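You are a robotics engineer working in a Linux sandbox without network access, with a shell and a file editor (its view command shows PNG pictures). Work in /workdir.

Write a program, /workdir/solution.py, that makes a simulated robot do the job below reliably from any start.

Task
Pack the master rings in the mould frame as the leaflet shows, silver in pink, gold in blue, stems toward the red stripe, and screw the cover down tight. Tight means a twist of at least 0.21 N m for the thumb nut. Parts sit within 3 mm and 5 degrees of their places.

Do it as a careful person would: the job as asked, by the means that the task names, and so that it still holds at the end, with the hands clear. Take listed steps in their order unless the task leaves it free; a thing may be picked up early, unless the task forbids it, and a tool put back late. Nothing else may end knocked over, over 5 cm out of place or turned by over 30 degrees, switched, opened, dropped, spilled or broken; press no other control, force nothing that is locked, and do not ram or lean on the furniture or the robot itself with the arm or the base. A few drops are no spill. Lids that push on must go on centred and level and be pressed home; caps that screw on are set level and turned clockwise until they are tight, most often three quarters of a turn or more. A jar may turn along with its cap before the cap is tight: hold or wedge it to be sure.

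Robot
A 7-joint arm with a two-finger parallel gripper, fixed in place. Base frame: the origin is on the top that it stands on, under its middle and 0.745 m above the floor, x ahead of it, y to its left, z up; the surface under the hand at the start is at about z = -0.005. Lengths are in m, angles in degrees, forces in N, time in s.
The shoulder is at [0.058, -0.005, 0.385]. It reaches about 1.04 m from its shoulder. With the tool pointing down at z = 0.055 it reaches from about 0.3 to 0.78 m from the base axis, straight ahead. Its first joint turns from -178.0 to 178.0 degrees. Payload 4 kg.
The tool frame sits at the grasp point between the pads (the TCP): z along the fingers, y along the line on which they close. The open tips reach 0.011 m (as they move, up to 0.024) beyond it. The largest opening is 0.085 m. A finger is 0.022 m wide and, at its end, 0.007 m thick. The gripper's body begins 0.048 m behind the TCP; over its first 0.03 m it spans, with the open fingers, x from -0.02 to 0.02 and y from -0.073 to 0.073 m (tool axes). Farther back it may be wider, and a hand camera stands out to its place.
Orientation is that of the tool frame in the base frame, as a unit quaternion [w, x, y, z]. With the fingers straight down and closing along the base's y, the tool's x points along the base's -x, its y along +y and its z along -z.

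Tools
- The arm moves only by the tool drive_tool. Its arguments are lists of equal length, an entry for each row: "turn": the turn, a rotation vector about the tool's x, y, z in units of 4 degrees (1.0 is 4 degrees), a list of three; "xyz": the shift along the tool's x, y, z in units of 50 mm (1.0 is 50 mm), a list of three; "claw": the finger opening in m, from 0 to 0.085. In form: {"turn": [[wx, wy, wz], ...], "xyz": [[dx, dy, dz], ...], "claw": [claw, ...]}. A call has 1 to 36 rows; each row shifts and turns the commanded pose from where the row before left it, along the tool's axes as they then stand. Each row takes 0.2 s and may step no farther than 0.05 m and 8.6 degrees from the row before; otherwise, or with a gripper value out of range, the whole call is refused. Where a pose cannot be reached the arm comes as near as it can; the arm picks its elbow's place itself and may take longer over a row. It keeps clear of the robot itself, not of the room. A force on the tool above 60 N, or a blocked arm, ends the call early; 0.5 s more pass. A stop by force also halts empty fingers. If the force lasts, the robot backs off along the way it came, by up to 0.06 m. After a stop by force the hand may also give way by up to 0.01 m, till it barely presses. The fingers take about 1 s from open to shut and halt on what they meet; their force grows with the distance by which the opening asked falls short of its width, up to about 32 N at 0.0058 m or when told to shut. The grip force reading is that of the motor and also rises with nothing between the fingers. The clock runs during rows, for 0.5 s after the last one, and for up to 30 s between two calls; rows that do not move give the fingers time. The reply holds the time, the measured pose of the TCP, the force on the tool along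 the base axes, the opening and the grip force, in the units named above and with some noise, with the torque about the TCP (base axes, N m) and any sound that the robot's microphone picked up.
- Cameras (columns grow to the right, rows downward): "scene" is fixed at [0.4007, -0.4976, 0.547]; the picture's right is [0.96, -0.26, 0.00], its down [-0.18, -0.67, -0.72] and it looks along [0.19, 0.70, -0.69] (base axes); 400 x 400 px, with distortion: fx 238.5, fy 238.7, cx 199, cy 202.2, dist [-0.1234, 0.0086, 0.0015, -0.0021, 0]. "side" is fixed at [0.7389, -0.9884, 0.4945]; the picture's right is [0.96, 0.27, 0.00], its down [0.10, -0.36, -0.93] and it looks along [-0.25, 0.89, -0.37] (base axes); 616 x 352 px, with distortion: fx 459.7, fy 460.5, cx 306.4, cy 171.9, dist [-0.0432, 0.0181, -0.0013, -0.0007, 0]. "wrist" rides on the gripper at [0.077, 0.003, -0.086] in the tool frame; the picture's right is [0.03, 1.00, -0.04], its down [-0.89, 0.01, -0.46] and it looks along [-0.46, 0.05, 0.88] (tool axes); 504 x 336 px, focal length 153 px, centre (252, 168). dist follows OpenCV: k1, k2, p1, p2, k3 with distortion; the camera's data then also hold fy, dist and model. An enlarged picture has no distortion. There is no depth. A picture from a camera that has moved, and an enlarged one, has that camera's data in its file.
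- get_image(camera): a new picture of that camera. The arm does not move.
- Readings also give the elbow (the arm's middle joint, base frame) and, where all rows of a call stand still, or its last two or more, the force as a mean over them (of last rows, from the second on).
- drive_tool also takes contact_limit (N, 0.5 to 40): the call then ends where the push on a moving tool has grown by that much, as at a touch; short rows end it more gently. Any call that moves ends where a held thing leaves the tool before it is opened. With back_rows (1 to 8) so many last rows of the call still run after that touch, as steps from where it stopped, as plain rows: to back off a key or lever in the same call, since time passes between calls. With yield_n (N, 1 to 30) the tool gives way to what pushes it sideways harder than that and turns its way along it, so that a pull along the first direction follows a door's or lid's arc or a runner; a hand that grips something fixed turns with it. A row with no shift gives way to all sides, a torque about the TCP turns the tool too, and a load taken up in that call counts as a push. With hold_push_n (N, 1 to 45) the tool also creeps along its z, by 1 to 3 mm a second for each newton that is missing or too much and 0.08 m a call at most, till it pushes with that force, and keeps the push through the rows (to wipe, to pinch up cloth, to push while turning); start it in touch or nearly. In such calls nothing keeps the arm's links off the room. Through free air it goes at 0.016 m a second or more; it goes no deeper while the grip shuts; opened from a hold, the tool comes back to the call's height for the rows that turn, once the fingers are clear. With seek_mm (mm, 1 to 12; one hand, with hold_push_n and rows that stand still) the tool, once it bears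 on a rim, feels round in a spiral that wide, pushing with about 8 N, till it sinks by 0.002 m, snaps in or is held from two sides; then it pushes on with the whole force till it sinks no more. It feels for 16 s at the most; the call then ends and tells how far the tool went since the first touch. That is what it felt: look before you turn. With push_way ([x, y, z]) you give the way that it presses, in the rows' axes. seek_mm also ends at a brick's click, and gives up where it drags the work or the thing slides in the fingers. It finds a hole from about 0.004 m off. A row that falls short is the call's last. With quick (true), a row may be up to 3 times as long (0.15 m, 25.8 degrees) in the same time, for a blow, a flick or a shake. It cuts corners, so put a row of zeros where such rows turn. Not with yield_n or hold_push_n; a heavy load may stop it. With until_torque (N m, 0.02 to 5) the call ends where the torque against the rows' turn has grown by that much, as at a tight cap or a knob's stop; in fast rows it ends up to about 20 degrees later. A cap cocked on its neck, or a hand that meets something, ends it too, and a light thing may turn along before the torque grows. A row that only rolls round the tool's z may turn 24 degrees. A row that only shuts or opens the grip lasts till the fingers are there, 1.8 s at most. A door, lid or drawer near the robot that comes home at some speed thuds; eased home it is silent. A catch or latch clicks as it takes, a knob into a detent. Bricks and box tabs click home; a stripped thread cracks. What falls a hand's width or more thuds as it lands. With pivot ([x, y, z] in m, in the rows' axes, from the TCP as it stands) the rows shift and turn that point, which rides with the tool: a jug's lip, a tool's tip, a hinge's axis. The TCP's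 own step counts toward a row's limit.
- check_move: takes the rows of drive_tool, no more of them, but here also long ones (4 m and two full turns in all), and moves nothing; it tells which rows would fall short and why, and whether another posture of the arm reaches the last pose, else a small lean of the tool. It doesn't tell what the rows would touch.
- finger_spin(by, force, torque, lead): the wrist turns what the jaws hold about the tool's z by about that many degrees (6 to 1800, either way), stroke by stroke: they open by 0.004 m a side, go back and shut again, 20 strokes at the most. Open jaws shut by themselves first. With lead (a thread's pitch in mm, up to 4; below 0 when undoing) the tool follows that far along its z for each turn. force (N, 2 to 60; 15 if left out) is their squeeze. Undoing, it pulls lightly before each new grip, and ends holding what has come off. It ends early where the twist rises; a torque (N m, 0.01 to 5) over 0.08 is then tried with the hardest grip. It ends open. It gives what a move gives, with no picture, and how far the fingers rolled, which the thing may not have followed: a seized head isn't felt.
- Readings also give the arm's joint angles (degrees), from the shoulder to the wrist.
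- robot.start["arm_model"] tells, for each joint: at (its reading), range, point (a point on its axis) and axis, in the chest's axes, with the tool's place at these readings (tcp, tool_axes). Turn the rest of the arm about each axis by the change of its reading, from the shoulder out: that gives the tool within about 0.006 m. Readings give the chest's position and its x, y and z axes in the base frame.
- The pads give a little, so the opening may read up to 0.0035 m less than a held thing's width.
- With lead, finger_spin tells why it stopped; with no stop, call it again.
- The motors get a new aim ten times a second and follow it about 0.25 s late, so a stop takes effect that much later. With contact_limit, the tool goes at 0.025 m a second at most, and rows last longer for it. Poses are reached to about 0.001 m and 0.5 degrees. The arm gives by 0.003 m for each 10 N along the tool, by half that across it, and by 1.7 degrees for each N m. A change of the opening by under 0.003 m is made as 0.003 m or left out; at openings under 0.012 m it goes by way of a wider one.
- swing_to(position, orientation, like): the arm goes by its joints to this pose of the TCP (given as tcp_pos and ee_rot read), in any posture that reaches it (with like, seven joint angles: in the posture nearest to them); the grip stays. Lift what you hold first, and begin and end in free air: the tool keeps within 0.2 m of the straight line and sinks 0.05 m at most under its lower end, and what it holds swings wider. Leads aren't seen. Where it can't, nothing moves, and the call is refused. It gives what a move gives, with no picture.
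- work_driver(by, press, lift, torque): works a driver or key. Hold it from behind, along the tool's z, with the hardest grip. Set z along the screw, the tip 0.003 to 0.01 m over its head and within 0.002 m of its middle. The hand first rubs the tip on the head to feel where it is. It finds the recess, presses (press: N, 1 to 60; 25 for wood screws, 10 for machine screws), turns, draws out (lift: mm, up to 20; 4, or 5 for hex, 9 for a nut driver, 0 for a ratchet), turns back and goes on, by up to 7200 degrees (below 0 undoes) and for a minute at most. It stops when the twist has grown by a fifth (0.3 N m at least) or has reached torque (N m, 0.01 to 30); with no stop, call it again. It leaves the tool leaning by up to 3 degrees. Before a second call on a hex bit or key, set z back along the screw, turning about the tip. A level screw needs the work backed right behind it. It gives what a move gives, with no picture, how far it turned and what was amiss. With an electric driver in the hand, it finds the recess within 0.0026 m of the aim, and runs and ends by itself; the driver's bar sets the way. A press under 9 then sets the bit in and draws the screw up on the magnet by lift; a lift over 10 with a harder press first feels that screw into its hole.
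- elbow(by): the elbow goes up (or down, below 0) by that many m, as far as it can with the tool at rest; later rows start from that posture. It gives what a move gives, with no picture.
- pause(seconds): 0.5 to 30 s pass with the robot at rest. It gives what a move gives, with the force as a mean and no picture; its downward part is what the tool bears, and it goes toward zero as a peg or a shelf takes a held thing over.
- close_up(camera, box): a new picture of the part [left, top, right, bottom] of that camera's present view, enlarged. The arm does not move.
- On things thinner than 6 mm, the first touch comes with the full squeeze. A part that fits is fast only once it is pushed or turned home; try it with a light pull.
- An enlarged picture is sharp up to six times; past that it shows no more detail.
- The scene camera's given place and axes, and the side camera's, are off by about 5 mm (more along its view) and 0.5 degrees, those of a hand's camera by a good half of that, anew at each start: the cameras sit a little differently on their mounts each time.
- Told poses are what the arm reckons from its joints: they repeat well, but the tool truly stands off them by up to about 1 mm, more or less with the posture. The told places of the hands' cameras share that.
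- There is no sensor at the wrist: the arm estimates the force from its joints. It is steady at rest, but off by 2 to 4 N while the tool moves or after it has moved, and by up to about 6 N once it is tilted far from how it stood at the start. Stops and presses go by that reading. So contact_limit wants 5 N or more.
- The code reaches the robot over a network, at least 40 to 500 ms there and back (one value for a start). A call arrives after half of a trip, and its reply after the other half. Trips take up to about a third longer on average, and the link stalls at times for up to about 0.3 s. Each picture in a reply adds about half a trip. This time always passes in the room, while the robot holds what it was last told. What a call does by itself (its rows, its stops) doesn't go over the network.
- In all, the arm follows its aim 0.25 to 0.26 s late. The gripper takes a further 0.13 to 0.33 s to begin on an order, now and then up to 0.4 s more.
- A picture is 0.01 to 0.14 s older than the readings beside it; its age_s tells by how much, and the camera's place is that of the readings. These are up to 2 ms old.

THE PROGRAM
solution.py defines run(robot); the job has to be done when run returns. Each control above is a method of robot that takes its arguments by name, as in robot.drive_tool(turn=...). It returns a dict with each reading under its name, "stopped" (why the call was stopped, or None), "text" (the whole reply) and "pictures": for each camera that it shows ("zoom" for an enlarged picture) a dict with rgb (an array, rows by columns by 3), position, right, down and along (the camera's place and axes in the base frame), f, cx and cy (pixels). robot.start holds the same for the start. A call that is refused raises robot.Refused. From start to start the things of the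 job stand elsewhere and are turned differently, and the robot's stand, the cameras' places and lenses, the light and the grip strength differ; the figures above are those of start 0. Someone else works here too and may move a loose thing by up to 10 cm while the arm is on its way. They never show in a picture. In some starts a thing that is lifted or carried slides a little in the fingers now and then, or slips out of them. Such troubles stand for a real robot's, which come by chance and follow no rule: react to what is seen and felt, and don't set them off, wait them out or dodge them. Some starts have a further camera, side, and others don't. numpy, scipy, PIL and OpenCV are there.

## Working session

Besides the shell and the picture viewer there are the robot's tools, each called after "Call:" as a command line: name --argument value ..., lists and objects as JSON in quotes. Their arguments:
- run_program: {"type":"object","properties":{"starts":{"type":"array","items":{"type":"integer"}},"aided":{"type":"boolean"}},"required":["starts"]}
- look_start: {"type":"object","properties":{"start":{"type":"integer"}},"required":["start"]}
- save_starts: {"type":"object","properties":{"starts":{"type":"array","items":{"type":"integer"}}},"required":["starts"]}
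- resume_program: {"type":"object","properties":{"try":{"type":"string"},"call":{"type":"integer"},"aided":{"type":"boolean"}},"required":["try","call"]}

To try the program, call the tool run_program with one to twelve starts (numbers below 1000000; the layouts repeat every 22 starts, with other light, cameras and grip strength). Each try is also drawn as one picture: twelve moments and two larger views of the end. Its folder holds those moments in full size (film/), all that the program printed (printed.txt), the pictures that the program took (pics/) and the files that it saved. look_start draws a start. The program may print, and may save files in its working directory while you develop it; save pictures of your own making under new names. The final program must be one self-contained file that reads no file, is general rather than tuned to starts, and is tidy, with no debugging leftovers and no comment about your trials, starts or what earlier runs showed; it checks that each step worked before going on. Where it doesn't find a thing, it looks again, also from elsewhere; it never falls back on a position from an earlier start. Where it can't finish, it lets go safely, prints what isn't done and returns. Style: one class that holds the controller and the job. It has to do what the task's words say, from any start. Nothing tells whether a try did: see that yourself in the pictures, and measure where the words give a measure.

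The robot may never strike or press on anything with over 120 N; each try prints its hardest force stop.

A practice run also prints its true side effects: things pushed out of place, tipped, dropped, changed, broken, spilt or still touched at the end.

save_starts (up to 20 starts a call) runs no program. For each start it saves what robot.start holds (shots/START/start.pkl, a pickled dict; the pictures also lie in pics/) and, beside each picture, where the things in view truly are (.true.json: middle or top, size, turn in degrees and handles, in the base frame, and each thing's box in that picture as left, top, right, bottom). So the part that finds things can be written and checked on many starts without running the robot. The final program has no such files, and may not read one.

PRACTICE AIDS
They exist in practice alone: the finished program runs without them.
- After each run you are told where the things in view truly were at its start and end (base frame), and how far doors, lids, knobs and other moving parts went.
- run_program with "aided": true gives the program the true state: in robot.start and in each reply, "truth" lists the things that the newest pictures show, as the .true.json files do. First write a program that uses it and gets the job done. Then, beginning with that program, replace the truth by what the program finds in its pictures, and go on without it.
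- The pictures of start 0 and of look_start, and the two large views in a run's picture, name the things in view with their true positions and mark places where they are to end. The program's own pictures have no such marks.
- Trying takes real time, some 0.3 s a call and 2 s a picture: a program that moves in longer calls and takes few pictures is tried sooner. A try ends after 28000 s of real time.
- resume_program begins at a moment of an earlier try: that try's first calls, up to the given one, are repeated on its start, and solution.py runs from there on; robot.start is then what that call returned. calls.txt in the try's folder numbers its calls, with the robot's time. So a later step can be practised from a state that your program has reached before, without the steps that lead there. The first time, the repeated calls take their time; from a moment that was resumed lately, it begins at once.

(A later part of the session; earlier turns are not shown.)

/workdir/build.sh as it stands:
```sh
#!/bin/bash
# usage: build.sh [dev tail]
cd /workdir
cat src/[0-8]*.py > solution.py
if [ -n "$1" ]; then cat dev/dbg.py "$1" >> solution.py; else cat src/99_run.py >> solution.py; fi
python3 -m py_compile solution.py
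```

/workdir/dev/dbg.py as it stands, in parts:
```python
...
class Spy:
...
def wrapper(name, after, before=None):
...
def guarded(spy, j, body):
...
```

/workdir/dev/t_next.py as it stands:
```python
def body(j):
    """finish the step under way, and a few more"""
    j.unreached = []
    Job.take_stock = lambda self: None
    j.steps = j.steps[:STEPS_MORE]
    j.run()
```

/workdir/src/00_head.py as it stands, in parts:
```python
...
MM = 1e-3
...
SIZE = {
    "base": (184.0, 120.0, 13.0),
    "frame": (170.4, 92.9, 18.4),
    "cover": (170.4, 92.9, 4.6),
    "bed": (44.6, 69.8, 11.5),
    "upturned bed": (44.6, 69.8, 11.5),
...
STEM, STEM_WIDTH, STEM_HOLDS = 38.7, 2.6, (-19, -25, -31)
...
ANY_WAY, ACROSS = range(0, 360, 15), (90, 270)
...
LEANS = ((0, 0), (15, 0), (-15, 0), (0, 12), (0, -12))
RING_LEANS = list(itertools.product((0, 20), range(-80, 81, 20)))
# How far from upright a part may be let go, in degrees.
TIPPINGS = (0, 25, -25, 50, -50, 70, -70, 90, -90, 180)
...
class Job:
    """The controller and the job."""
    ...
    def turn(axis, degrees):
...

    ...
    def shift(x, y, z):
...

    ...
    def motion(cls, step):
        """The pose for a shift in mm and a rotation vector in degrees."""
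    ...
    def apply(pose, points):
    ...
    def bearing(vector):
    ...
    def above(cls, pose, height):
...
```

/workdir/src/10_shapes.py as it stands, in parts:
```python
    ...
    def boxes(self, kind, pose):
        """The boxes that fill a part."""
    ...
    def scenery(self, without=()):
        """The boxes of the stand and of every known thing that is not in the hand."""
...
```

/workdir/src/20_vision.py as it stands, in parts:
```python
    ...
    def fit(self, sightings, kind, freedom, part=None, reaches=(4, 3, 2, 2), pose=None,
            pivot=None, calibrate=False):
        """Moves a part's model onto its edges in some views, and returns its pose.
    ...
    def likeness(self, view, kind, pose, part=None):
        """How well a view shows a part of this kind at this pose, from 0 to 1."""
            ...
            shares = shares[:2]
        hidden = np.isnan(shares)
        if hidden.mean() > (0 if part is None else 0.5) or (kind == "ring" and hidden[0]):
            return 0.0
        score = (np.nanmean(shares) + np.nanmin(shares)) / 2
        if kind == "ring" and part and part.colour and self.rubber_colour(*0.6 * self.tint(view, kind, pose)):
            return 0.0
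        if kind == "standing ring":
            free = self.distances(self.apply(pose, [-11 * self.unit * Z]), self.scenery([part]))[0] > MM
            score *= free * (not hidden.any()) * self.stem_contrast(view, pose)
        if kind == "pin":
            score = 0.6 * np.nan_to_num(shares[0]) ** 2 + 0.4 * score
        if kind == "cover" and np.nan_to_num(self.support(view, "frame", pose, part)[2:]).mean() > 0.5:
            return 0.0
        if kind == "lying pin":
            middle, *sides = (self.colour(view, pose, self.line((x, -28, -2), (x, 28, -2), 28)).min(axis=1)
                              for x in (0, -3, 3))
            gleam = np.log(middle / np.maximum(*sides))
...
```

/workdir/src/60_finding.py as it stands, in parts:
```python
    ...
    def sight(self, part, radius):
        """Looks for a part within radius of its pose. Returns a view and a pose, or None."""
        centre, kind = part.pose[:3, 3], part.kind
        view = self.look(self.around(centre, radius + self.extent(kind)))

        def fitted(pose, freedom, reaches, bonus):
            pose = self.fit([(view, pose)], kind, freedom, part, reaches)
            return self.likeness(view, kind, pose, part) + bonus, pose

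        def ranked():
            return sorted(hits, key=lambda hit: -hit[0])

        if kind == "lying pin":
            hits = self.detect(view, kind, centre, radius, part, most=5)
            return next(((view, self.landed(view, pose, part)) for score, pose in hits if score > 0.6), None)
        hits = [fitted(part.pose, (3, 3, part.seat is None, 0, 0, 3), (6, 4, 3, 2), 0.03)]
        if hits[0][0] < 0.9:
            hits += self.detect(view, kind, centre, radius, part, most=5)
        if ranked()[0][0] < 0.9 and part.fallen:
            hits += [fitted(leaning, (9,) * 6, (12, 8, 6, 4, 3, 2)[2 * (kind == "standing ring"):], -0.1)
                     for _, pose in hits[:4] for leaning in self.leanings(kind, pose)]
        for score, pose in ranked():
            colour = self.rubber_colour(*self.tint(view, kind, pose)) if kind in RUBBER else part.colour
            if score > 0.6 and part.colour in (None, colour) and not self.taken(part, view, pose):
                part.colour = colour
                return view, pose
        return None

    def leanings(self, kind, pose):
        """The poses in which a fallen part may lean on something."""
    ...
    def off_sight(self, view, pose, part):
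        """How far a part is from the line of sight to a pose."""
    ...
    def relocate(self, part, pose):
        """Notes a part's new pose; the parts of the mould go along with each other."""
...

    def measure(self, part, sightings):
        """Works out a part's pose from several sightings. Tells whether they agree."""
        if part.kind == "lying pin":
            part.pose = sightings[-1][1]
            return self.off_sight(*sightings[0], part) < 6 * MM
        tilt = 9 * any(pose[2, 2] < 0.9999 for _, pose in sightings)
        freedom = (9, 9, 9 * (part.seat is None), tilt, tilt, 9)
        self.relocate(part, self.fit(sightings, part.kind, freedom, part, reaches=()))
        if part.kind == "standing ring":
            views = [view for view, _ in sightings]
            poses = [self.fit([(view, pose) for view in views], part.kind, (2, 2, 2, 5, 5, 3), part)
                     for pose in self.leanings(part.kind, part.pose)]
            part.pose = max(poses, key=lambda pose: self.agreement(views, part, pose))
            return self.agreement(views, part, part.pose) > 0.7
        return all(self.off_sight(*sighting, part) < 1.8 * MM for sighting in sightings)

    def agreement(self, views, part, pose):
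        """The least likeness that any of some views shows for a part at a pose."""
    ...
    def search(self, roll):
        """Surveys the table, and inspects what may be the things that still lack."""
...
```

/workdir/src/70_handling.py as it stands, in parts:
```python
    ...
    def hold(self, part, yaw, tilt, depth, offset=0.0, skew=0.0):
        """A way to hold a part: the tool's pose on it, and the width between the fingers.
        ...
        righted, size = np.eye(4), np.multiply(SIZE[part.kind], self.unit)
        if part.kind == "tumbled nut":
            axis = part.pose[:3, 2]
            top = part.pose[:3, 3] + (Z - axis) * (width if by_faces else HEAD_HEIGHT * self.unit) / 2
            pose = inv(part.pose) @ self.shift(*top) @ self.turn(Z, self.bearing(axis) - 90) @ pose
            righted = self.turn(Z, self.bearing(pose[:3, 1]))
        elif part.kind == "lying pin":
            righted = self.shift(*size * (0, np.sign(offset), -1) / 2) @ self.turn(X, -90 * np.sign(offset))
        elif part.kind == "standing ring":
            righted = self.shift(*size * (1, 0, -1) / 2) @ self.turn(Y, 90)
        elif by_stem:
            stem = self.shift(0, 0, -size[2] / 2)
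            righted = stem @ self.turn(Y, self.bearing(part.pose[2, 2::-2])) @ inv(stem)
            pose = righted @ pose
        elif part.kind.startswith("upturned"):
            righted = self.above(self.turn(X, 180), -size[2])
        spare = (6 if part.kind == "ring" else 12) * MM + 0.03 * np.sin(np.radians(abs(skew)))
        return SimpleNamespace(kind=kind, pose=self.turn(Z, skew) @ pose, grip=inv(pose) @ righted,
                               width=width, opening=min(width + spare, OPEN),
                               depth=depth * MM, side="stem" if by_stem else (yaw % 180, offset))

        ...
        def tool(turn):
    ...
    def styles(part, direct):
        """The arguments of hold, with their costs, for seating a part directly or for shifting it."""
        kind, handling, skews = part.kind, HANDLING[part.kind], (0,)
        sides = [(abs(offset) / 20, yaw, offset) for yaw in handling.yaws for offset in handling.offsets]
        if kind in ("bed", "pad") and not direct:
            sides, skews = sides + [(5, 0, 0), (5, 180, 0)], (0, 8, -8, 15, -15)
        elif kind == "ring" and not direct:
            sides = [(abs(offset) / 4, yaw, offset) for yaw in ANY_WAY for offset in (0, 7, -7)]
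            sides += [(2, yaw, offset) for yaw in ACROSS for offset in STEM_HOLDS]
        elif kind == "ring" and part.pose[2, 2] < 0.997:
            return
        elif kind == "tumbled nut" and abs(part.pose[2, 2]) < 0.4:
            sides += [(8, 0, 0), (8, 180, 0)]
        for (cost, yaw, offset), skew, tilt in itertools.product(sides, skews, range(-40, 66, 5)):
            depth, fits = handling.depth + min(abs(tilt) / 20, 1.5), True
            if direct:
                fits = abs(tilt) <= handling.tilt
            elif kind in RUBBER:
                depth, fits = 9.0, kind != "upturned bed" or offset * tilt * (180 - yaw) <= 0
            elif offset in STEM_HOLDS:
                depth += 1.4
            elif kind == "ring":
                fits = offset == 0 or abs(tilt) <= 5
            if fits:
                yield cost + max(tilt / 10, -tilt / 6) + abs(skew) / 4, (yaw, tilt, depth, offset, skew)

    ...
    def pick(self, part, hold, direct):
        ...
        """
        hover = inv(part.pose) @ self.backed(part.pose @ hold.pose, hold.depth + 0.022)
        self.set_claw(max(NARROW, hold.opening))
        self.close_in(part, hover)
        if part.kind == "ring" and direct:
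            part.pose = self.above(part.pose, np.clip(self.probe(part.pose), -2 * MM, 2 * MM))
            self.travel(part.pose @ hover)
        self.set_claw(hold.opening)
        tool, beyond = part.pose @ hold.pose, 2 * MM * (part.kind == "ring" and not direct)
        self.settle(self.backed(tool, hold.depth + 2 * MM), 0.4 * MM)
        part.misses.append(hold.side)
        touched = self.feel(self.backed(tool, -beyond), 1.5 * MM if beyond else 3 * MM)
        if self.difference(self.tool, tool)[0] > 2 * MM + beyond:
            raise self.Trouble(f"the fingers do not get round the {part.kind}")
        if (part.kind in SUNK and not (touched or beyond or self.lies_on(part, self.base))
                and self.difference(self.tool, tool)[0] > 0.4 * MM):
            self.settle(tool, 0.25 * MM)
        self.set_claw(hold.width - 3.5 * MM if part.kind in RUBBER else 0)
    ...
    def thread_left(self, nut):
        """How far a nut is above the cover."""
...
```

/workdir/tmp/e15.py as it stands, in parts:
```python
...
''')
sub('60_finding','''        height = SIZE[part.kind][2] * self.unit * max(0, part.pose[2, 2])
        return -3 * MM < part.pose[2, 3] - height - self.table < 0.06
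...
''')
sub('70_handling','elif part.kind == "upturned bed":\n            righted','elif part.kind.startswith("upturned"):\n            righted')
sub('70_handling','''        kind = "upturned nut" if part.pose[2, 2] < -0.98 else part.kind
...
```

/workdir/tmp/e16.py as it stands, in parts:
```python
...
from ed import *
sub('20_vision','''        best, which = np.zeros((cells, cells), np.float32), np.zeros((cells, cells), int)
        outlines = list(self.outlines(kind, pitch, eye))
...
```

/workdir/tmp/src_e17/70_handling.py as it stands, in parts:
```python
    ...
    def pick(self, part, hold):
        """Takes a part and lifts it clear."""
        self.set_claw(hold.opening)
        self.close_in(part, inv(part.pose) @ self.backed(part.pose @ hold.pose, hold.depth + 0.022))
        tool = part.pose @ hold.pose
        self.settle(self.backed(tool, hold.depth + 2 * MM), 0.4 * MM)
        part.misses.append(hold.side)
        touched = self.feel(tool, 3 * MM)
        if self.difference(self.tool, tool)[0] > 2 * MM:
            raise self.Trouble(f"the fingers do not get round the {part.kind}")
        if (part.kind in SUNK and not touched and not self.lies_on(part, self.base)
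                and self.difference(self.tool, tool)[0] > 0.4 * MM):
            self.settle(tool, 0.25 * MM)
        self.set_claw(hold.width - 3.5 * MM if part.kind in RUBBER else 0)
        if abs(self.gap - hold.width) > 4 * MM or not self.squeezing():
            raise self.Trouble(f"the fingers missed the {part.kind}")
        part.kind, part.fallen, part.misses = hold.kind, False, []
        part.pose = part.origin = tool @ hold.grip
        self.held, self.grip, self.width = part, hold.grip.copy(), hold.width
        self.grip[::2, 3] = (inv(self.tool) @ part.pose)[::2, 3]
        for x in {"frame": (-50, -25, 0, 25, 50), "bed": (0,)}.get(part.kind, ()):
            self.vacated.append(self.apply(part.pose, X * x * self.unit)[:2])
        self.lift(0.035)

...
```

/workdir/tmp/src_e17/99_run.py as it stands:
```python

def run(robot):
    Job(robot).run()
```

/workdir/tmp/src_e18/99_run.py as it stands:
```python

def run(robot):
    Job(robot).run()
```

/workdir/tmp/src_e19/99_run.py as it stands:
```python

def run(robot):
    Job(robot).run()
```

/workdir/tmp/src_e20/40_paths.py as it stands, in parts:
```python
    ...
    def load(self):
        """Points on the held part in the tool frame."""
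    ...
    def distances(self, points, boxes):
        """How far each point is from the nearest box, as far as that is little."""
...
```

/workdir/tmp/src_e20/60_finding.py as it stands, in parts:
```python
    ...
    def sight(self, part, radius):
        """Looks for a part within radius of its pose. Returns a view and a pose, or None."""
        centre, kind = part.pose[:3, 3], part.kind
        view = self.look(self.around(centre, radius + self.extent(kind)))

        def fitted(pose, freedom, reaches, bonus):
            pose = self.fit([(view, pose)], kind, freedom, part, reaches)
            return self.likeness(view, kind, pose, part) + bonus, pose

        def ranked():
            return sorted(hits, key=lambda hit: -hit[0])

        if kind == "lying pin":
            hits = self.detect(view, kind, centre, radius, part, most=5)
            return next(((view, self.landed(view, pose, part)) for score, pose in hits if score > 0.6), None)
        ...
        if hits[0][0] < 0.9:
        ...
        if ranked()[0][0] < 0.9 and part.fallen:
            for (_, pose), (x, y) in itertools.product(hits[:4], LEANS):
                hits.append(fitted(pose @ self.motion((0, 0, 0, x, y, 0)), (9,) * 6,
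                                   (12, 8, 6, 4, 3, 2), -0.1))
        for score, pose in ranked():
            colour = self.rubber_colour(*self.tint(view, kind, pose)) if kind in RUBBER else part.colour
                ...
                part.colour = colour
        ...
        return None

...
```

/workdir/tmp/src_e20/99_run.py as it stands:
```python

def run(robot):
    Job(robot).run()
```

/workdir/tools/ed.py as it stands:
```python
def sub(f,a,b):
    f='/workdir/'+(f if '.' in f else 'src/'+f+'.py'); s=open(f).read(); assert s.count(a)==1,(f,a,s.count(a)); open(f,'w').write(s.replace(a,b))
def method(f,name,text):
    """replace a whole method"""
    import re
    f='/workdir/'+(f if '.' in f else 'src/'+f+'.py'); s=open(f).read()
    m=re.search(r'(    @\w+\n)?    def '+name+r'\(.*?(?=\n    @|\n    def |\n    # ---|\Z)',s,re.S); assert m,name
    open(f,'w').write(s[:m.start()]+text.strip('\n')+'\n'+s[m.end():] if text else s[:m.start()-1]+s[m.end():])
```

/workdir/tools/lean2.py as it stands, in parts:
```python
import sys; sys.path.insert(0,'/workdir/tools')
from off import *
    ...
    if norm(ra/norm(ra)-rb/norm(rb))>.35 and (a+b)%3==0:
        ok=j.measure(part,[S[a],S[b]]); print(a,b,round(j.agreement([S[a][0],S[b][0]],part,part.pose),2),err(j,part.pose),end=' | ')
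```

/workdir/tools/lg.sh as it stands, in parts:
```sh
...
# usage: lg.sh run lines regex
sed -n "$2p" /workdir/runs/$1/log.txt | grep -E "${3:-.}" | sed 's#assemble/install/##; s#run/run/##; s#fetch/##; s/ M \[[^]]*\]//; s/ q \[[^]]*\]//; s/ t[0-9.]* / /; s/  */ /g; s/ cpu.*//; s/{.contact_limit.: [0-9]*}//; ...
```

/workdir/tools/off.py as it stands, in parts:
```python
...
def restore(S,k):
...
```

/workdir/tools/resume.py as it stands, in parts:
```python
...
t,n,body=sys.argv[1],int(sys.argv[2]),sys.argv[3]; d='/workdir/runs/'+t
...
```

```bash
cd /workdir && cat > tmp/e.py <<'E'
import sys; sys.path.insert(0,'/workdir/tools')
from ed import *
sub('60_finding','''            hits += [fitted(leaning, (9,) * 6, (12, 8, 6, 4, 3, 2)[2 * (kind == "standing ring"):], -0.1)
                     for _, pose in hits[:4] for leaning in self.leanings(kind, pose)]
''','''            for (_, pose), (x, y) in itertools.product(hits[:4], LEANS):
                hits.append(fitted(pose @ self.motion((0, 0, 0, x, y, 0)), (9,) * 6,
                                   (12, 8, 6, 4, 3, 2), -0.1))
''')
method('60_finding','leanings','')
sub('00_head','''RING_LEANS = list(itertools.product((0, 20), range(-80, 81, 20)))
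''','')
method('60_finding','measure','''    def measure(self, part, sightings):
        """Works out a part's pose from several sightings. Tells whether they agree."""
        if part.kind == "lying pin":
            part.pose = sightings[-1][1]
            return self.off_sight(*sightings[0], part) < 6 * MM
        if part.kind == "standing ring":
            verdicts = [self.agreement(part, sightings, pose) for _, pose in sightings]
            score, part.pose = max(verdicts, key=lambda verdict: verdict[0])
            return score > 0.7
        tilt = 9 * any(pose[2, 2] < 0.9999 for _, pose in sightings)
        freedom = (9, 9, 9 * (part.seat is None), tilt, tilt, 9)
        self.relocate(part, self.fit(sightings, part.kind, freedom, part, reaches=()))
        return all(self.off_sight(*sighting, part) < 1.8 * MM for sighting in sightings)
''')
method('60_finding','agreement','''    def agreement(self, part, sightings, pose):
        """The least likeness in any view of a part that leans as at a pose, and where it is then."""
        kind, views = part.kind, [view for view, _ in sightings]
        pose = self.fit(sightings, kind, (9, 9, 9, 0, 0, 0), part, (), pose)
        pose = self.fit([(view, pose) for view in views], kind, (3, 3, 3, 5, 5, 3), part)
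        return min(self.likeness(view, kind, self.fit([(view, pose)], kind, (1, 1, 0, 0, 0, 0), part), part)
                   for view in views), pose
''')
sub('20_vision','''            free = self.distances(self.apply(pose, [-11 * self.unit * Z]), self.scenery([part]))[0] > MM
''','''            others = [box for other in self.parts if other is not part for box in self.boxes(other.kind, other.pose)]
            free = self.distances(self.apply(pose, [-11 * self.unit * Z]), others)[0] > MM
''')
E
python tmp/e.py; sed -i 's/round(j.agreement(\[S\[a\]\[0\],S\[b\]\[0\]\],part,part.pose),2)/round(j.agreement(part,[S[a],S[b]],part.pose)[0],2)/' tools/lean2.py; export OMP_NUM_THREADS=1; python tools/lean2.py 0 | sed 's/np.float64//' | tr '\n' ' '
cat > tools/pairs2.py <<'E'
import sys; sys.path.insert(0,'/workdir/tools')
from off import *
out={}
for run,pair in pickle.load(open('/workdir/tmp/pairs.pkl','rb')):
    ss=[]
    for s,k,kind,colour,r in pair:
        j,v=restore([s],0); part=[q for q in j.parts if q.colour==colour][0]; j.look=lambda *a:v; ss.append(j.sight(part,r))
    if not part.fallen: continue
    if not all(ss): out.setdefault((kind,'unseen'),[]).append(f'{run[-7:]}:{k}'); continue
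    ok=j.measure(part,ss); c=j.apply(part.pose,np.multiply((0,-13.8,-SIZE[kind][2]/2),j.unit))
    true=min([norm(t['centre']-c) for t in s['truth'] if t['name']=='master ring'],default=1)<.006
    out.setdefault((kind,bool(true),bool(ok)),[]).append(f"{j.agreement(part,ss,part.pose)[0]*100:.0f}/{np.degrees(np.arccos(min(1,part.pose[2,2]))):.0f}")
for k in out: print(k,*sorted(out[k]))
E
python tools/pairs2.py
```

```text
172 ((0.98), 'd3 s2 n5') 1.4s 173 ((0.91), 'd2 s4 n4') 1.4s 174 ((0.98), 'd2 s2 n5') 1.5s 175 ((0.93), 'd5 s2 n6') 1.5s 176 ((0.88), 'd2 s1 n0') 1.8s 178 ((0.97), 'd0 s1 n1') 1.5s 179 ((0.9), 'd4 s3 n5') 1.4s 180 ((0.86), 'd4 s1 n0') 1.8s 181 ((0.82), 'd5 s3 n11') 1.7s 182 ((0.74), 'd26 s107 n83') 1.7s 189 ((0.98), 'd3 s2 n4') 1.5s 190 ((0.92), 'd3 s3 n4') 1.7s 191 ((0.93), 'd6 s2 n8') 1.5s 193 ((0.91), 'd1 s1 n3') 1.5s 194 ((0.87), 'd2 s2 n4') 1.8s 196 ((0.94), 'd4 s1 n2') 1.6s 172 173 0.88 d0 s1 n3 | 172 176 0.9 d1 s1 n3 | 172 182 0.0 d45 s4 n5 | 172 191 0.88 d2 s0 n7 | 172 194 0.86 d0 s1 n3 | 173 175 0.84 d1 s1 n1 | 173 178 0.86 d0 s2 n3 | 173 181 0.86 d1 s2 n3 | 173 193 0.91 d0 s1 n3 | 173 196 0.86 d0 s1 n3 | 174 180 0.82 d1 s1 n2 | 175 176 0.82 d1 s1 n1 | 175 179 0.84 d0 s1 n1 | 175 194 0.85 d0 s1 n3 | 176 178 0.85 d1 s1 n0 | 176 181 0.77 d2 s1 n1 | 176 190 0.83 d1 s1 n3 | 178 179 0.88 d0 s1 n3 | 178 194 0.86 d0 s1 n4 | 179 190 0.91 d1 s2 n4 | 179 193 0.89 d1 s1 n3 | 179 196 0.9 d1 s1 n2 | 180 189 0.82 d0 s1 n1 | 181 182 0.0 d67 s2 n11 | 181 191 0.81 d1 s0 n9 | 181 194 0.84 d1 s2 n4 | 182 190 0.0 d35 s107 n83 | 182 193 0.0 d25 s107 n83 | 182 196 0.0 d25 s102 n83 | 190 191 0.79 d1 s1 n2 | 191 193 0.76 d1 s1 n1 | 191 196 0.8 d1 s1 n1 | 193 194 0.84 d0 s1 n4 | 194 196 0.86 d1 s1 n1 | ('ring', True, True) 0/13 0/21 0/44 0/8 100/0 100/0 100/0 100/0 100/0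 100/0 100/0 100/0 100/0 100/0 100/0 100/0 100/0 100/1 100/1 100/1 100/1 100/1 100/11 100/16 100/16 100/17 100/25 100/3 100/31 100/32 100/32 100/33 100/34 100/8 100/8 100/9 100/9 100/9 100/9 57/18 61/24 62/11 62/26 64/33 66/2 67/2 76/15 77/38 78/0 78/0 78/3 80/0 81/9 81/9 83/29 85/45 87/26 87/45 88/23 88/9 89/31 89/32 91/9 92/1 94/17 94/29 96/0 96/31 98/30 98/30 98/31 98/31 98/31 98/31 98/33 98/4
('ring', 'unseen') start76:11 start76:19 start76:23 start76:34 start76:41 start76:43 start76:48 start76:50 start76:55 start76:57 start76:66 start77:113 start77:120 start77:133 start77:175 start77:182 start77:191 start77:199 start77:207 start77:215 start77:231 start77:73 start77:81 start77:86 start77:93
('ring', False, False) 0/45 47/82 59/75 62/59 63/61 66/48 70/44 87/84 96/64
('ring', False, True) 0/0 0/67 51/60 63/58 68/60 70/63
('standing ring', True, False) 52/9 73/9
('standing ring', True, True) 76/2 77/5 77/7 81/1 83/12 86/52
('standing ring', False, False) 0/14 0/20 0/25 0/41 0/65 1/15 1/38 56/3 64/20
('standing ring', 'unseen') tart107:235 tart107:313
```

```bash
cd /workdir && cat > tmp/e.py <<'E'
import sys; sys.path.insert(0,'/workdir/tools')
from ed import *
sub('60_finding','''        return all(self.off_sight(*sighting, part) < 1.8 * MM for sighting in sightings)
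''','''        return (all(self.off_sight(*sighting, part) < 1.8 * MM for sighting in sightings)
                and ("nut" in part.kind or part.pose[2, 2] > 0.66))
''')
sub('70_handling','''        elif part.kind == "standing ring":
            righted = self.shift(*size * (1, 0, -1) / 2) @ self.turn(Y, 90)
        elif by_stem:
            stem = self.shift(0, 0, -size[2] / 2)
            righted = stem @ self.turn(Y, self.bearing(part.pose[2, 2::-2])) @ inv(stem)
            pose = righted @ pose
''','''        elif by_stem or part.kind == "standing ring":
            roll = self.turn(Y, self.bearing(part.pose[2, 2::-2]) if by_stem else 90)
            righted = self.above(roll, -size[2] / 2) @ self.shift(0, 0, size.min() / 2)
            pose = righted @ pose if by_stem else pose
''')
sub('70_handling','''        elif kind == "tumbled nut" and abs''','''        elif kind == "standing ring":
            sides += [(6 - 15 * abs(part.pose[2, 0]), yaw, offset) for yaw in ACROSS for offset in STEM_HOLDS]
        elif kind == "tumbled nut" and abs''')
E
python tmp/e.py; grep -n "def cheapest" -A22 src/40_paths.py; grep -n "def risk" -A22 src/40_paths.py; sed -n '/def hold/,/def slack/p' src/70_handling.py | grep -n "widths\|spare"
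```

```text
4:    def cheapest(options, extra, limit=np.inf):
5-        """Of (cost, option) pairs, the option whose cost and extra cost add up to the least."""
6-        chosen = None
7-        for cost, option in sorted(options, key=lambda pair: pair[0]):
8-            if cost >= limit:
9-                break
10-            cost += extra(option)
11-            if cost < limit:
12-                limit, chosen = cost, option
13-        return chosen
14-
15-    @staticmethod
16-    def shell(low, high, pitch):
17-        """Points all over the faces of a box."""
18-        ticks = [np.linspace(a, b, int(abs(b - a) / pitch) + 2) for a, b in zip(low, high)]
19-        points = np.stack(np.meshgrid(*ticks), axis=-1).reshape(-1, 3)
20-        return points[np.any((points == low) | (points == high), axis=1)]
21-
22-    def skin(self, gap):
23-        """Points on the hand in the tool frame, and the margin that each needs."""
24-        key = round(gap, 3)
25-        if key not in self.skins:
26-            spans = self.hand_spans(key)
53:    def risk(self, tool, gap, boxes, load=(), margin=3 * MM):
54-        """A cost for coming near things: 0 when well clear, and 10 at a touch."""
55-        points, margins = self.skin(gap)
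56-        points = self.apply(tool, np.vstack([points, *load]))
57-        margins = np.pad(margins, (0, len(points) - len(margins)))
58-        near = (np.minimum(self.distances(points, boxes), points[:, 2] - self.table) - margins).min()
59-        far = self.room(points).min() - margin
60-        closeness = np.clip(1 - near / margin, 0, 2)
61-        return 10 * (closeness ** 2 * max(1, closeness) + 2 * max(0, 1 - far / 0.04) ** 3)
62-
63-    def strain(self, tool):
64-        """A cost for a posture near the arm's limits, near tall things, or near one that failed."""
65-        joints = self.posture(tool)
66-        if joints is None:
67-            return np.inf
68-        span = norm(self.wrist(tool))
69-        forearm = np.linspace(*self.chain(joints)[1][[3, 5]], 12)
70-        failures = sum(np.less(self.difference(tool, goal), (0.1, 25)).all() for goal in self.unreached)
71-        flex, roll = np.abs(joints[5:])
72-        return (max(0, span - 0.7, 0.28 - span) / 0.015 + max(0, flex - 100, -joints[1]) / 5
73-                + max(0, roll - 135) / 10 + max(0, roll - 160) / 3 + 8 * failures
74-                + 10 * max(0, 2 - self.room(forearm).min() / 0.05) ** 2)
75-
8:        widths = {"frame": 2 * WINDOW_X - WINDOW[0], "cover": KNOB, "nut": SIZE[kind][2 * by_faces],
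10:        width = self.unit * widths.get(kind, SIZE[kind][int(yaw % 180 == 0)])
30:        spare = (6 if part.kind == "ring" else 12) * MM + 0.03 * np.sin(np.radians(abs(skew)))
32:                               width=width, opening=min(width + spare, OPEN),
```

```bash
cd /workdir && cat > tmp/e.py <<'E'
import sys; sys.path.insert(0,'/workdir/tools')
from ed import *
sub('70_handling','(6 if part.kind == "ring" else 12)','(6 if part.kind == "ring" or by_stem else 12)')
sub('70_handling','depth += 1.4','depth += 5.3 - handling.depth')
sub('70_handling','''        tool, beyond = part.pose @ hold.pose, 2 * MM * (part.kind == "ring" and not direct)
''','''        tool = part.pose @ hold.pose
        beyond = 2 * MM * (part.kind == "ring" and not direct or hold.side == "stem")
''')
E
python tmp/e.py; export OMP_NUM_THREADS=1; cat > tmp/t.py <<'E'
import sys; sys.path.insert(0,'/workdir/tools')
from off import *
S=pickle.load(open('/workdir/runs/066_start94/shots.pkl','rb'))
for k in (112,113,116,121,122):
    j,v=restore(S,k); j.look=lambda *a:v; part=[p for p in j.parts if p.fallen][0]; r=j.sight(part,.05); print(k,part.kind,r and r[1][:3,3])
E
python tmp/t.py; grep -B3 -m1 "TROUBLE the ring slipped" runs/066_start107/log.txt | cut -c1-60;  sed -n 1735,1741p runs/066_start106/log.txt | cut -c1-60; sed -n 2081,2083p runs/066_start105/log.txt | cut -c1-60; sed -n 981,983p runs/066_start107/log.txt | cut -c1-60
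cat > dev/t_tight.py <<'E'
def yaws(j):
    r = j.robot.get_image(camera='wrist')
    return ' '.join(f"{t['name'][-4:]}{np.round(np.array(t['centre'])*1e3).astype(int)}{t['yaw']:.0f}" for t in r.get('truth') or [] if 'base' in t['name'] or 'nut' in t['name'] and norm(t['centre'][:2] - j.tool[:2, 3]) < .03)
wrapper('stroke', lambda j, r, nut, holds, first=0, sense=1: 'YAW ' + (yaws(j) if j.thread_left(nut) < .002 and first in (0, 5) else ''))
E
(echo "STEPS_MORE = 2"; cat dev/t_tight.py dev/t_next.py) > tmp/b.py; python tools/resume.py 066_start93 1154 tmp/b.py
```

```text
112 pin [ 0.377 -0.078  0.048]
113 pin [ 0.38  -0.062  0.041]
116 pin [ 0.378 -0.08   0.057]
121 pin [ 0.406 -0.13   0.064]
122 pin None
#770 t1378.4 assemble/install/place/close_in/face/try_travel
#771 t1380.0 assemble/install/place/close_in/face/try_travel
#772 t1381.6 assemble/install/place/close_in/face/try_travel
DBG TROUBLE the ring slipped out of the fingers run/run/asse
#1384 t2568.8 assemble/install/place/close_in/try_travel 4  
#1385 t2570.4 assemble/install/place/close_in/try_travel 2  
#1386 t2572.1 assemble/install/place/close_in/try_travel 4  
DBG TROUBLE the nut slipped out of the fingers run/run/assem
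#1387 t2573.3 assemble/install/withdraw/set_claw 2  [ 421.4 
#1388 t2574.4 assemble/install/withdraw/lift 1  [ 421.4 -228
#1389 t2577.1 assemble/install/find_again/inspect/face/try_t
#1612 t2497.5 assemble/install/withdraw/set_claw 2  [616.8 3
#1613 t2499.8 assemble/install/withdraw/lift 8  [616.3 369. 
#1614 t2502.3 assemble/install/find_again/inspect/face/try_t
#773 t1382.8 assemble/install/withdraw/set_claw 2  [436.2 42
#774 t1384.6 assemble/install/withdraw/lift 5  [436.2 424.7 
#775 t1387.1 assemble/install/find_again/inspect/face/try_tr
```

Call:
resume_program --try "066_start93" --call 1154 --aided true

```text
start 93: the program ran to its end; ended at 2203 s after 325 calls; force stops 2, the hardest at 79 N; side effects: none; picture: runs/067_start93/film.png
truly, at the start (base frame, m): mould clamp base middle [0.334, -0.14, 0.024], turned -156.0 degrees; double mould frame middle [0.503, -0.396, 0.007], turned 78.0 degrees; cover plate middle [0.222, 0.093, 0.01], turned 111.0 degrees; guide pin middle [0.542, -0.203, 0.02], turned -129.0 degrees; rubber bed middle [0.148, 0.298, 0.003], turned -154.0 degrees; master ring middle [0.408, 0.024, 0.02], turned -27.0 degrees; rubber pad middle [0.365, 0.217, 0.012], turned -81.0 degrees; guide pin middle [0.561, -0.235, 0.02], turned 63.0 degrees; rubber bed middle [0.307, 0.301, 0.003], turned 133.0 degrees; master ring middle [0.457, -0.001, 0.02], turned -37.0 degrees; rubber pad middle [0.721, -0.375, 0.012], turned -67.0 degrees; thumb nut middle [0.63, -0.439, 0.005], turned -180.0 degrees; thumb nut middle [0.739, -0.228, 0.005], turned -82.0 degrees; pin block middle [0.573, -0.255, 0.005], turned -60.0 degrees; ring rest middle [0.44, 0.024, 0.009], turned -27.0 degrees
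truly, at the end (base frame, m): mould clamp base middle [0.334, -0.14, 0.024], turned -156.0 degrees; double mould frame middle [0.301, -0.136, 0.02], turned 18.0 degrees; cover plate middle [0.327, -0.231, 0.039], turned -26.0 degrees; guide pin middle [0.348, -0.172, 0.022], turned -158.0 degrees; rubber bed middle [0.354, -0.124, 0.034], turned -166.0 degrees; master ring middle [0.386, 0.079, 0.0], turned 102.0 degrees; rubber pad middle [0.373, -0.162, 0.037], turned -166.0 degrees; guide pin middle [0.32, -0.107, 0.022], turned 53.0 degrees; rubber bed middle [0.309, -0.153, 0.034], turned -159.0 degrees; master ring middle [0.27, -0.059, 0.0], turned -64.0 degrees; rubber pad middle [0.28, -0.06, 0.005], turned 18.0 degrees; thumb nut middle [0.215, 0.223, 0.012], turned 78.0 degrees; thumb nut middle [0.739, -0.228, 0.005], turned -82.0 degrees; ring rest middle [0.34, -0.131, 0.052], turned -154.0 degrees; leaflet middle [0.651, 0.091, 0.134], turned -54.0 degrees; wooden block middle [0.365, 0.217, 0.003], turned -81.0 degrees
Not done: the nut is not where it was; not in place: nut, nut.
real 216 cpu 44 MB 422
```

```bash
cd /workdir && cat dev/t_tight.py > tmp/b.py; cat >> tmp/b.py <<'E'
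def run(robot):
    spy = Spy(robot); j = spy.job = Job(spy); j.steps = [s for s in j.steps if s[0] in ('frame', 'cover', 'nut')]
    guarded(spy, j, Job.run)
E
cp tmp/b.py dev/t_nuts.py; ./build.sh dev/t_nuts.py
```

```text
(no output)
```

Call:
run_program --starts '[93,91,96]' --aided true

```text
start 93: the program ran to its end; ended at 1168 s after 619 calls; force stops 0; side effects: none; picture: runs/068_start93/film.png
truly, at the start (base frame, m): mould clamp base middle [0.334, -0.14, 0.024], turned -156.0 degrees; double mould frame middle [0.503, -0.396, 0.007], turned 78.0 degrees; cover plate middle [0.222, 0.093, 0.01], turned 111.0 degrees; guide pin middle [0.542, -0.203, 0.02], turned -129.0 degrees; rubber bed middle [0.148, 0.298, 0.003], turned -154.0 degrees; master ring middle [0.408, 0.024, 0.02], turned -27.0 degrees; rubber pad middle [0.365, 0.217, 0.012], turned -81.0 degrees; guide pin middle [0.561, -0.235, 0.02], turned 63.0 degrees; rubber bed middle [0.307, 0.301, 0.003], turned 133.0 degrees; master ring middle [0.457, -0.001, 0.02], turned -37.0 degrees; rubber pad middle [0.721, -0.375, 0.012], turned -67.0 degrees; thumb nut middle [0.63, -0.439, 0.005], turned -180.0 degrees; thumb nut middle [0.739, -0.228, 0.005], turned -82.0 degrees; pin block middle [0.573, -0.255, 0.005], turned -60.0 degrees; ring rest middle [0.44, 0.024, 0.009], turned -27.0 degrees
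truly, at the end (base frame, m): mould clamp base middle [0.335, -0.139, 0.024], turned -157.0 degrees; double mould frame middle [0.336, -0.138, 0.02], turned 24.0 degrees; cover plate middle [0.336, -0.139, 0.041], turned 23.0 degrees; guide pin middle [0.542, -0.203, 0.02], turned -129.0 degrees; rubber bed middle [0.148, 0.298, 0.003], turned -154.0 degrees; master ring middle [0.408, 0.024, 0.02], turned -27.0 degrees; rubber pad middle [0.365, 0.217, 0.012], turned -81.0 degrees; guide pin middle [0.561, -0.235, 0.02], turned 63.0 degrees; rubber bed middle [0.307, 0.301, 0.003], turned 133.0 degrees; master ring middle [0.457, -0.001, 0.02], turned -37.0 degrees; rubber pad middle [0.721, -0.375, 0.012], turned -67.0 degrees; thumb nut middle [0.268, -0.168, 0.04], turned -89.0 degrees; thumb nut middle [0.402, -0.11, 0.04], turned 139.0 degrees; pin block middle [0.573, -0.255, 0.005], turned -60.0 degrees; ring rest middle [0.44, 0.024, 0.009], turned -27.0 degrees; wooden block middle [0.721, -0.375, 0.003], turned -67.0 degrees
The mould is packed, and both nuts are tight.
real 1008 cpu 130 MB 519

start 91: the program ran to its end; ended at 1222 s after 619 calls; force stops 0; side effects: none; picture: runs/068_start91/film.png
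truly, at the start (base frame, m): mould clamp base middle [0.351, 0.073, 0.025], turned -127.0 degrees; double mould frame middle [0.483, 0.301, 0.007], turned -130.0 degrees; cover plate middle [0.122, -0.146, 0.011], turned 28.0 degrees; guide pin middle [0.385, -0.161, 0.021], turned 63.0 degrees; rubber bed middle [0.718, 0.256, 0.003], turned 107.0 degrees; master ring middle [0.482, -0.023, 0.019], turned -151.0 degrees; rubber pad middle [0.745, 0.14, 0.013], turned -105.0 degrees; guide pin middle [0.357, -0.187, 0.021], turned -40.0 degrees; rubber bed middle [0.285, 0.244, 0.003], turned 159.0 degrees; master ring middle [0.534, 0.003, 0.019], turned -154.0 degrees; rubber pad middle [0.217, -0.255, 0.013], turned -135.0 degrees; thumb nut middle [0.431, -0.117, 0.005], turned 47.0 degrees; thumb nut middle [0.242, -0.324, 0.005], turned -16.0 degrees; leaflet middle [0.614, -0.148, 0.125], turned -139.0 degrees; ring rest middle [0.514, -0.022, 0.009], turned -154.0 degrees; pin block middle [0.339, -0.203, 0.005], turned -138.0 degrees
truly, at the end (base frame, m): mould clamp base middle [0.351, 0.072, 0.025], turned -127.0 degrees; double mould frame middle [0.351, 0.072, 0.02], turned 53.0 degrees; cover plate middle [0.351, 0.072, 0.042], turned 53.0 degrees; guide pin middle [0.385, -0.161, 0.021], turned 63.0 degrees; rubber bed middle [0.718, 0.256, 0.003], turned 107.0 degrees; master ring middle [0.482, -0.023, 0.019], turned -151.0 degrees; rubber pad middle [0.745, 0.14, 0.013], turned -105.0 degrees; guide pin middle [0.357, -0.187, 0.021], turned -40.0 degrees; rubber bed middle [0.285, 0.244, 0.003], turned 159.0 degrees; master ring middle [0.534, 0.003, 0.019], turned -154.0 degrees; rubber pad middle [0.217, -0.255, 0.013], turned -135.0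 degrees; thumb nut middle [0.306, 0.012, 0.041], turned -86.0 degrees; thumb nut middle [0.396, 0.132, 0.041], turned 48.0 degrees; ring rest middle [0.514, -0.022, 0.009], turned -154.0 degrees; pin block middle [0.339, -0.203, 0.005], turned -138.0 degrees; leaflet middle [0.614, -0.148, 0.125], turned -139.0 degrees
The mould is packed, and both nuts are tight.
real 1010 cpu 146 MB 519

start 96: the program ran to its end; ended at 1980 s after 1096 calls; force stops 0; side effects: none; picture: runs/068_start96/film.png
truly, at the start (base frame, m): mould clamp base middle [0.481, 0.182, 0.021], turned -17.0 degrees; double mould frame middle [0.219, 0.084, 0.004], turned 47.0 degrees; cover plate middle [0.748, 0.125, 0.007], turned 73.0 degrees; guide pin middle [0.339, 0.318, 0.017], turned -120.0 degrees; rubber bed middle [0.068, 0.272, 0.0], turned -131.0 degrees; master ring middle [0.606, 0.255, 0.019], turned 6.0 degrees; rubber pad middle [0.216, 0.25, 0.009], turned -11.0 degrees; guide pin middle [0.376, 0.319, 0.017], turned -94.0 degrees; rubber bed middle [0.01, 0.363, 0.0], turned -104.0 degrees; master ring middle [0.671, 0.262, 0.019], turned 9.0 degrees; rubber pad middle [0.858, 0.353, 0.009], turned 24.0 degrees; thumb nut middle [0.742, 0.279, 0.002], turned -68.0 degrees; thumb nut middle [0.5, 0.062, 0.002], turned -154.0 degrees; leaflet middle [0.376, 0.481, 0.128], turned 8.0 degrees; pin block middle [0.4, 0.319, 0.002], turned 1.0 degrees; wooden block middle [0.216, 0.25, 0.0], turned -11.0 degrees
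truly, at the end (base frame, m): mould clamp base middle [0.481, 0.182, 0.021], turned -17.0 degrees; double mould frame middle [0.481, 0.182, 0.017], turned 163.0 degrees; cover plate middle [0.482, 0.181, 0.038], turned -16.0 degrees; guide pin middle [0.339, 0.318, 0.017], turned -120.0 degrees; rubber bed middle [0.068, 0.272, 0.0], turned -131.0 degrees; master ring middle [0.606, 0.255, 0.019], turned 6.0 degrees; rubber pad middle [0.216, 0.25, 0.009], turned -11.0 degrees; guide pin middle [0.376, 0.319, 0.017], turned -94.0 degrees; rubber bed middle [0.01, 0.363, 0.0], turned -104.0 degrees; master ring middle [0.671, 0.262, 0.019], turned 9.0 degrees; rubber pad middle [0.858, 0.353, 0.009], turned 24.0 degrees; thumb nut middle [0.411, 0.203, 0.037], turned -84.0 degrees; thumb nut middle [0.551, 0.161, 0.037], turned 177.0 degrees; pin block middle [0.4, 0.319, 0.002], turned 1.0 degrees; wooden block middle [0.216, 0.25, 0.0], turned -11.0 degrees; ring rest middle [0.637, 0.273, 0.007], turned 6.0 degrees
The mould is packed, and both nuts are tight.
real 1568 cpu 132 MB 520
```

```bash
cd /workdir && cat > tools/tw.py <<'E'
import sys,re,glob
for d in sorted(sum((glob.glob(f'/workdir/runs/{r}*') for r in sys.argv[1:]),[])):
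    print('==',d[14:]); n=0
    for l in open(d+'/log.txt'):
        m=re.search(r'stroke \d+ \{.until.* gap ([\d.]+) [\d.]+ (?:stopped in row (\d+))?',l)
        if m: row=m[2]
        m=re.match(r'DBG stroke (\d+) (\w+) twist (\S+) left (\S+)',l)
        if m:
            t=round(float(m[3])*100)
            if m[1]=='2': print(t,end=' ')
            elif m[2]=='False' and float(m[4])>.1: print(f'({t})',end='')
            else: print(f'\n [{row or m[1]+"!"} {t} left {m[4]}]',end=' ')
        m=re.match(r'DBG stroke YAW .*?(?:base\[[^]]*\](\S+))? +nut\[[^]]*\](\S+)',l)
        if m: print(f'<{m[1]} {m[2]}>',end=' ')
        if 'DBG confirm nut' in l: print('OK')
        if 'TROUBLE' in l and 'nut' in l: print(l[12:60].strip())
E
python tools/tw.py 068 | cut -c1-200
```

```text
== 068_start91
(1)(10)(-2)(2)(11)(4)(15)(2)(-1)<-127 -94> (-2)<-127 100> (1)<-127 -61> 
 [9 -21 left 0.24] <-127 -72> 33 <-127 -73> 43 47 38 36 20 <-127 -86> OK
(9)(1)(6)(7)(21)<-127 -157> (3)<-127 -60> 
 [32 -27 left 0.00] <-127 52> 13 <-127 52> 52 23 54 5 -14 <-127 48> OK
== 068_start93
(-1)(-2)(8)(-4)(2)(0)(-1)(0)(4)<-156 -139> (-4)<-157 61> 
 [33! 29 left 0.00] <-157 -79> 34 <-157 -86> 26 4 42 12 31 <-157 -89> OK
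(4)(1)(-9)(2)(0)(-1)(3)(1)(-11)<-157 38> (23)<-157 150> 
 [3 -10 left 0.46] <-157 142> 44 <-157 140> 36 24 16 50 33 <-157 139> OK
== 068_start96
(5)(-7)(4)(10)(14)(6)(-4)<-17 172> (7)<-17 -91> 
 [13 -8 left 0.29] <-17 177> 38 <-17 177> 20 9 10 29 16 <-17 176> OK

 [26 -1 left 7.11] 3 2 -1 -5 0 2 (-1)(10)(2)(0)(7)(8)(-2)(1)(-2)(-1)(-3)(6)(-3)(9)(-3)(-1)(3)(-3)(-1)(0)(-1)(2)(2)(-2)(-3)(1)(-5)(-5)(-1)(0)(0)(-13)(-9)(1)(-2)(0)(-3)(0)(-1)(-2)(-1)(-3)(0)(1)(-2)(1)(-
 [4 -2 left 2.68] -2 -1 -3 0 -6 -1 (-2)(0)(0)(-2)(-3)(-3)(-3)(-4)(2)(9)(-1)(-2)(-1)(-3)(-3)<-17 143> (7)<-17 125> (-3)<-17 107> (4)<-17 89> (-2)<-17 72> (-3)<-17 53> (0)<-17 36> (0)<-17 18> (0)<-17 0>
 [3 -6 left 1.16] <-17 -83> 29 <-17 -84> 27 25 26 17 29 <-17 -84> OK
```

```bash
cd /workdir && n=$(grep -n "left 7.11" runs/068_start96/log.txt | head -1 | cut -d: -f1); (sed -n "$((n-4)),$((n+3))p;$((n+37)),$((n+56))p" runs/068_start96/log.txt) | grep -v YAW | sed -e 's/run\/run\///; s/assemble\/install\/tighten\///; s/ t[0-9.]* / /; s/{.until[^}]*}//' | cut -c1-250;  grep "DBG stroke [0-9]" runs/068_start96/log.txt | awk '{print $3}' | uniq -c | tr '\n' ' '
```

```text
#543 stroke 2 {'quick': True} [410.9 202.7  67.1] q [ 29  46  -1 115   3  18 130] F [1.5, -0.1, 1.9] M [-0.02, -0.05, 0.14] gap 39.5 0.0 
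#544 stroke/set_claw 2  [410.8 202.6  67.1] q [ 29  46  -1 115   3  18 130] F [1.3, -0.4, 2.0] M [0.0, -0.09, 0.11] gap 28.3 27.7 
#545 stroke 32  [411.2 202.5  66.4] q [ 59  54  44 116 -64  38 -16] F [-0.1, -0.7, 0.7] M [0.0, 0.02, 0.3] gap 28.3 26.7 stopped in row 26: the torque grew by the amount asked; the commanded 
#546 stroke/set_claw 2  [411.2 202.5  66.4] q [ 59  54  44 116 -64  38 -16] F [-0.2, -0.2, 0.5] M [0.0, 0.01, 0.31] gap 35.3 0.0 
DBG stroke 33 True twist -0.01 left 7.11 cpu 0.0
#547 stroke 8 {'quick': True} [410.6 202.4  66.4] q [  74   76   76  116  -83   71 -159] F [-0.4, 0.4, 0.6] M [-0.02, -0.19, 0.18] gap 35.3 0.1 
#548 stroke/set_claw 2  [410.6 202.9  66.5] q [  74   75   76  116  -82   71 -159] F [-0.3, 0.8, 1.1] M [-0.05, -0.2, 0.18] gap 28.3 26.6 
#571 stroke 3 {'quick': True} [410.8 202.5  66.2] q [  76   87   88  117  -89   87 -157] F [0.4, -0.6, 0.6] M [0.1, -0.25, 0.26] gap 35.3 0.1 
#572 stroke/set_claw 2  [411.  202.5  66.4] q [  76   87   88  117  -89   87 -157] F [0.8, -0.1, 0.8] M [0.12, -0.19, 0.23] gap 27.3 26.4 
#573 stroke 32  [410.9 202.4  66.3] q [  76   86   87  117  -88   85 -175] F [0.9, 1.5, 0.8] M [-0.34, -0.07, 0.24] gap 27.3 26.6 
#574 stroke/set_claw 2  [410.9 202.5  66.3] q [  76   86   87  117  -88   85 -175] F [0.5, 1.7, 0.7] M [-0.34, -0.09, 0.25] gap 35.7 0.0 
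DBG stroke 33 False twist -0.01 left 7.16 cpu 0.0
#575 stroke 3 {'quick': True} [411.  202.3  66.2] q [  76   86   87  117  -88   85 -158] F [0.9, -0.2, 1.5] M [-0.06, 0.01, 0.19] gap 35.7 0.1 
#576 stroke/set_claw 2  [411.1 202.5  66.3] q [  76   86   87  117  -88   85 -158] F [1.0, 0.5, 1.5] M [-0.05, -0.04, 0.17] gap 28.3 27.0 
#577 stroke 32  [411.  202.5  66.2] q [  76   88   88  117  -89   87 -176] F [3.4, 1.2, 0.5] M [-0.08, 0.04, 0.26] gap 28.3 26.5 
#578 stroke/set_claw 2  [410.  202.5  66.2] q [  76   88   88  117  -88   87 -176] F [0.5, 0.7, 0.6] M [-0.09, -0.03, 0.16] gap 35.3 0.0 
DBG stroke 33 False twist 0.10 left 7.11 cpu 0.0
#579 stroke 3 {'quick': True} [411.4 202.   66.3] q [  76   88   88  117  -89   88 -157] F [0.5, 0.6, 0.3] M [-0.05, 0.05, 0.19] gap 35.3 0.1 
#580 stroke/set_claw 2  [411.5 202.2  66.4] q [  76   88   88  117  -89   88 -157] F [0.5, 1.4, 0.5] M [-0.08, 0.01, 0.17] gap 28.0 27.3 
#581 stroke 32  [411.4 202.   66.4] q [  76   86   86  117  -88   85 -176] F [1.5, -0.5, 1.5] M [-0.14, 0.1, 0.22] gap 28.0 27.0 
#582 stroke/set_claw 2  [411.4 202.1  66.3] q [  76   86   86  117  -88   85 -176] F [1.2, -0.4, 1.6] M [-0.14, 0.08, 0.2] gap 35.3 0.0 
DBG stroke 33 False twist 0.02 left 7.05 cpu 0.0
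#583 stroke 3 {'quick': True} [410.8 202.8  66.1] q [  76   86   86  117  -88   85 -157] F [1.1, 0.3, 0.8] M [-0.15, 0.03, 0.08] gap 35.3 0.1 
      9 33       6 2       1 33       6 2      82 33       6 2      30 33       6 2 
```

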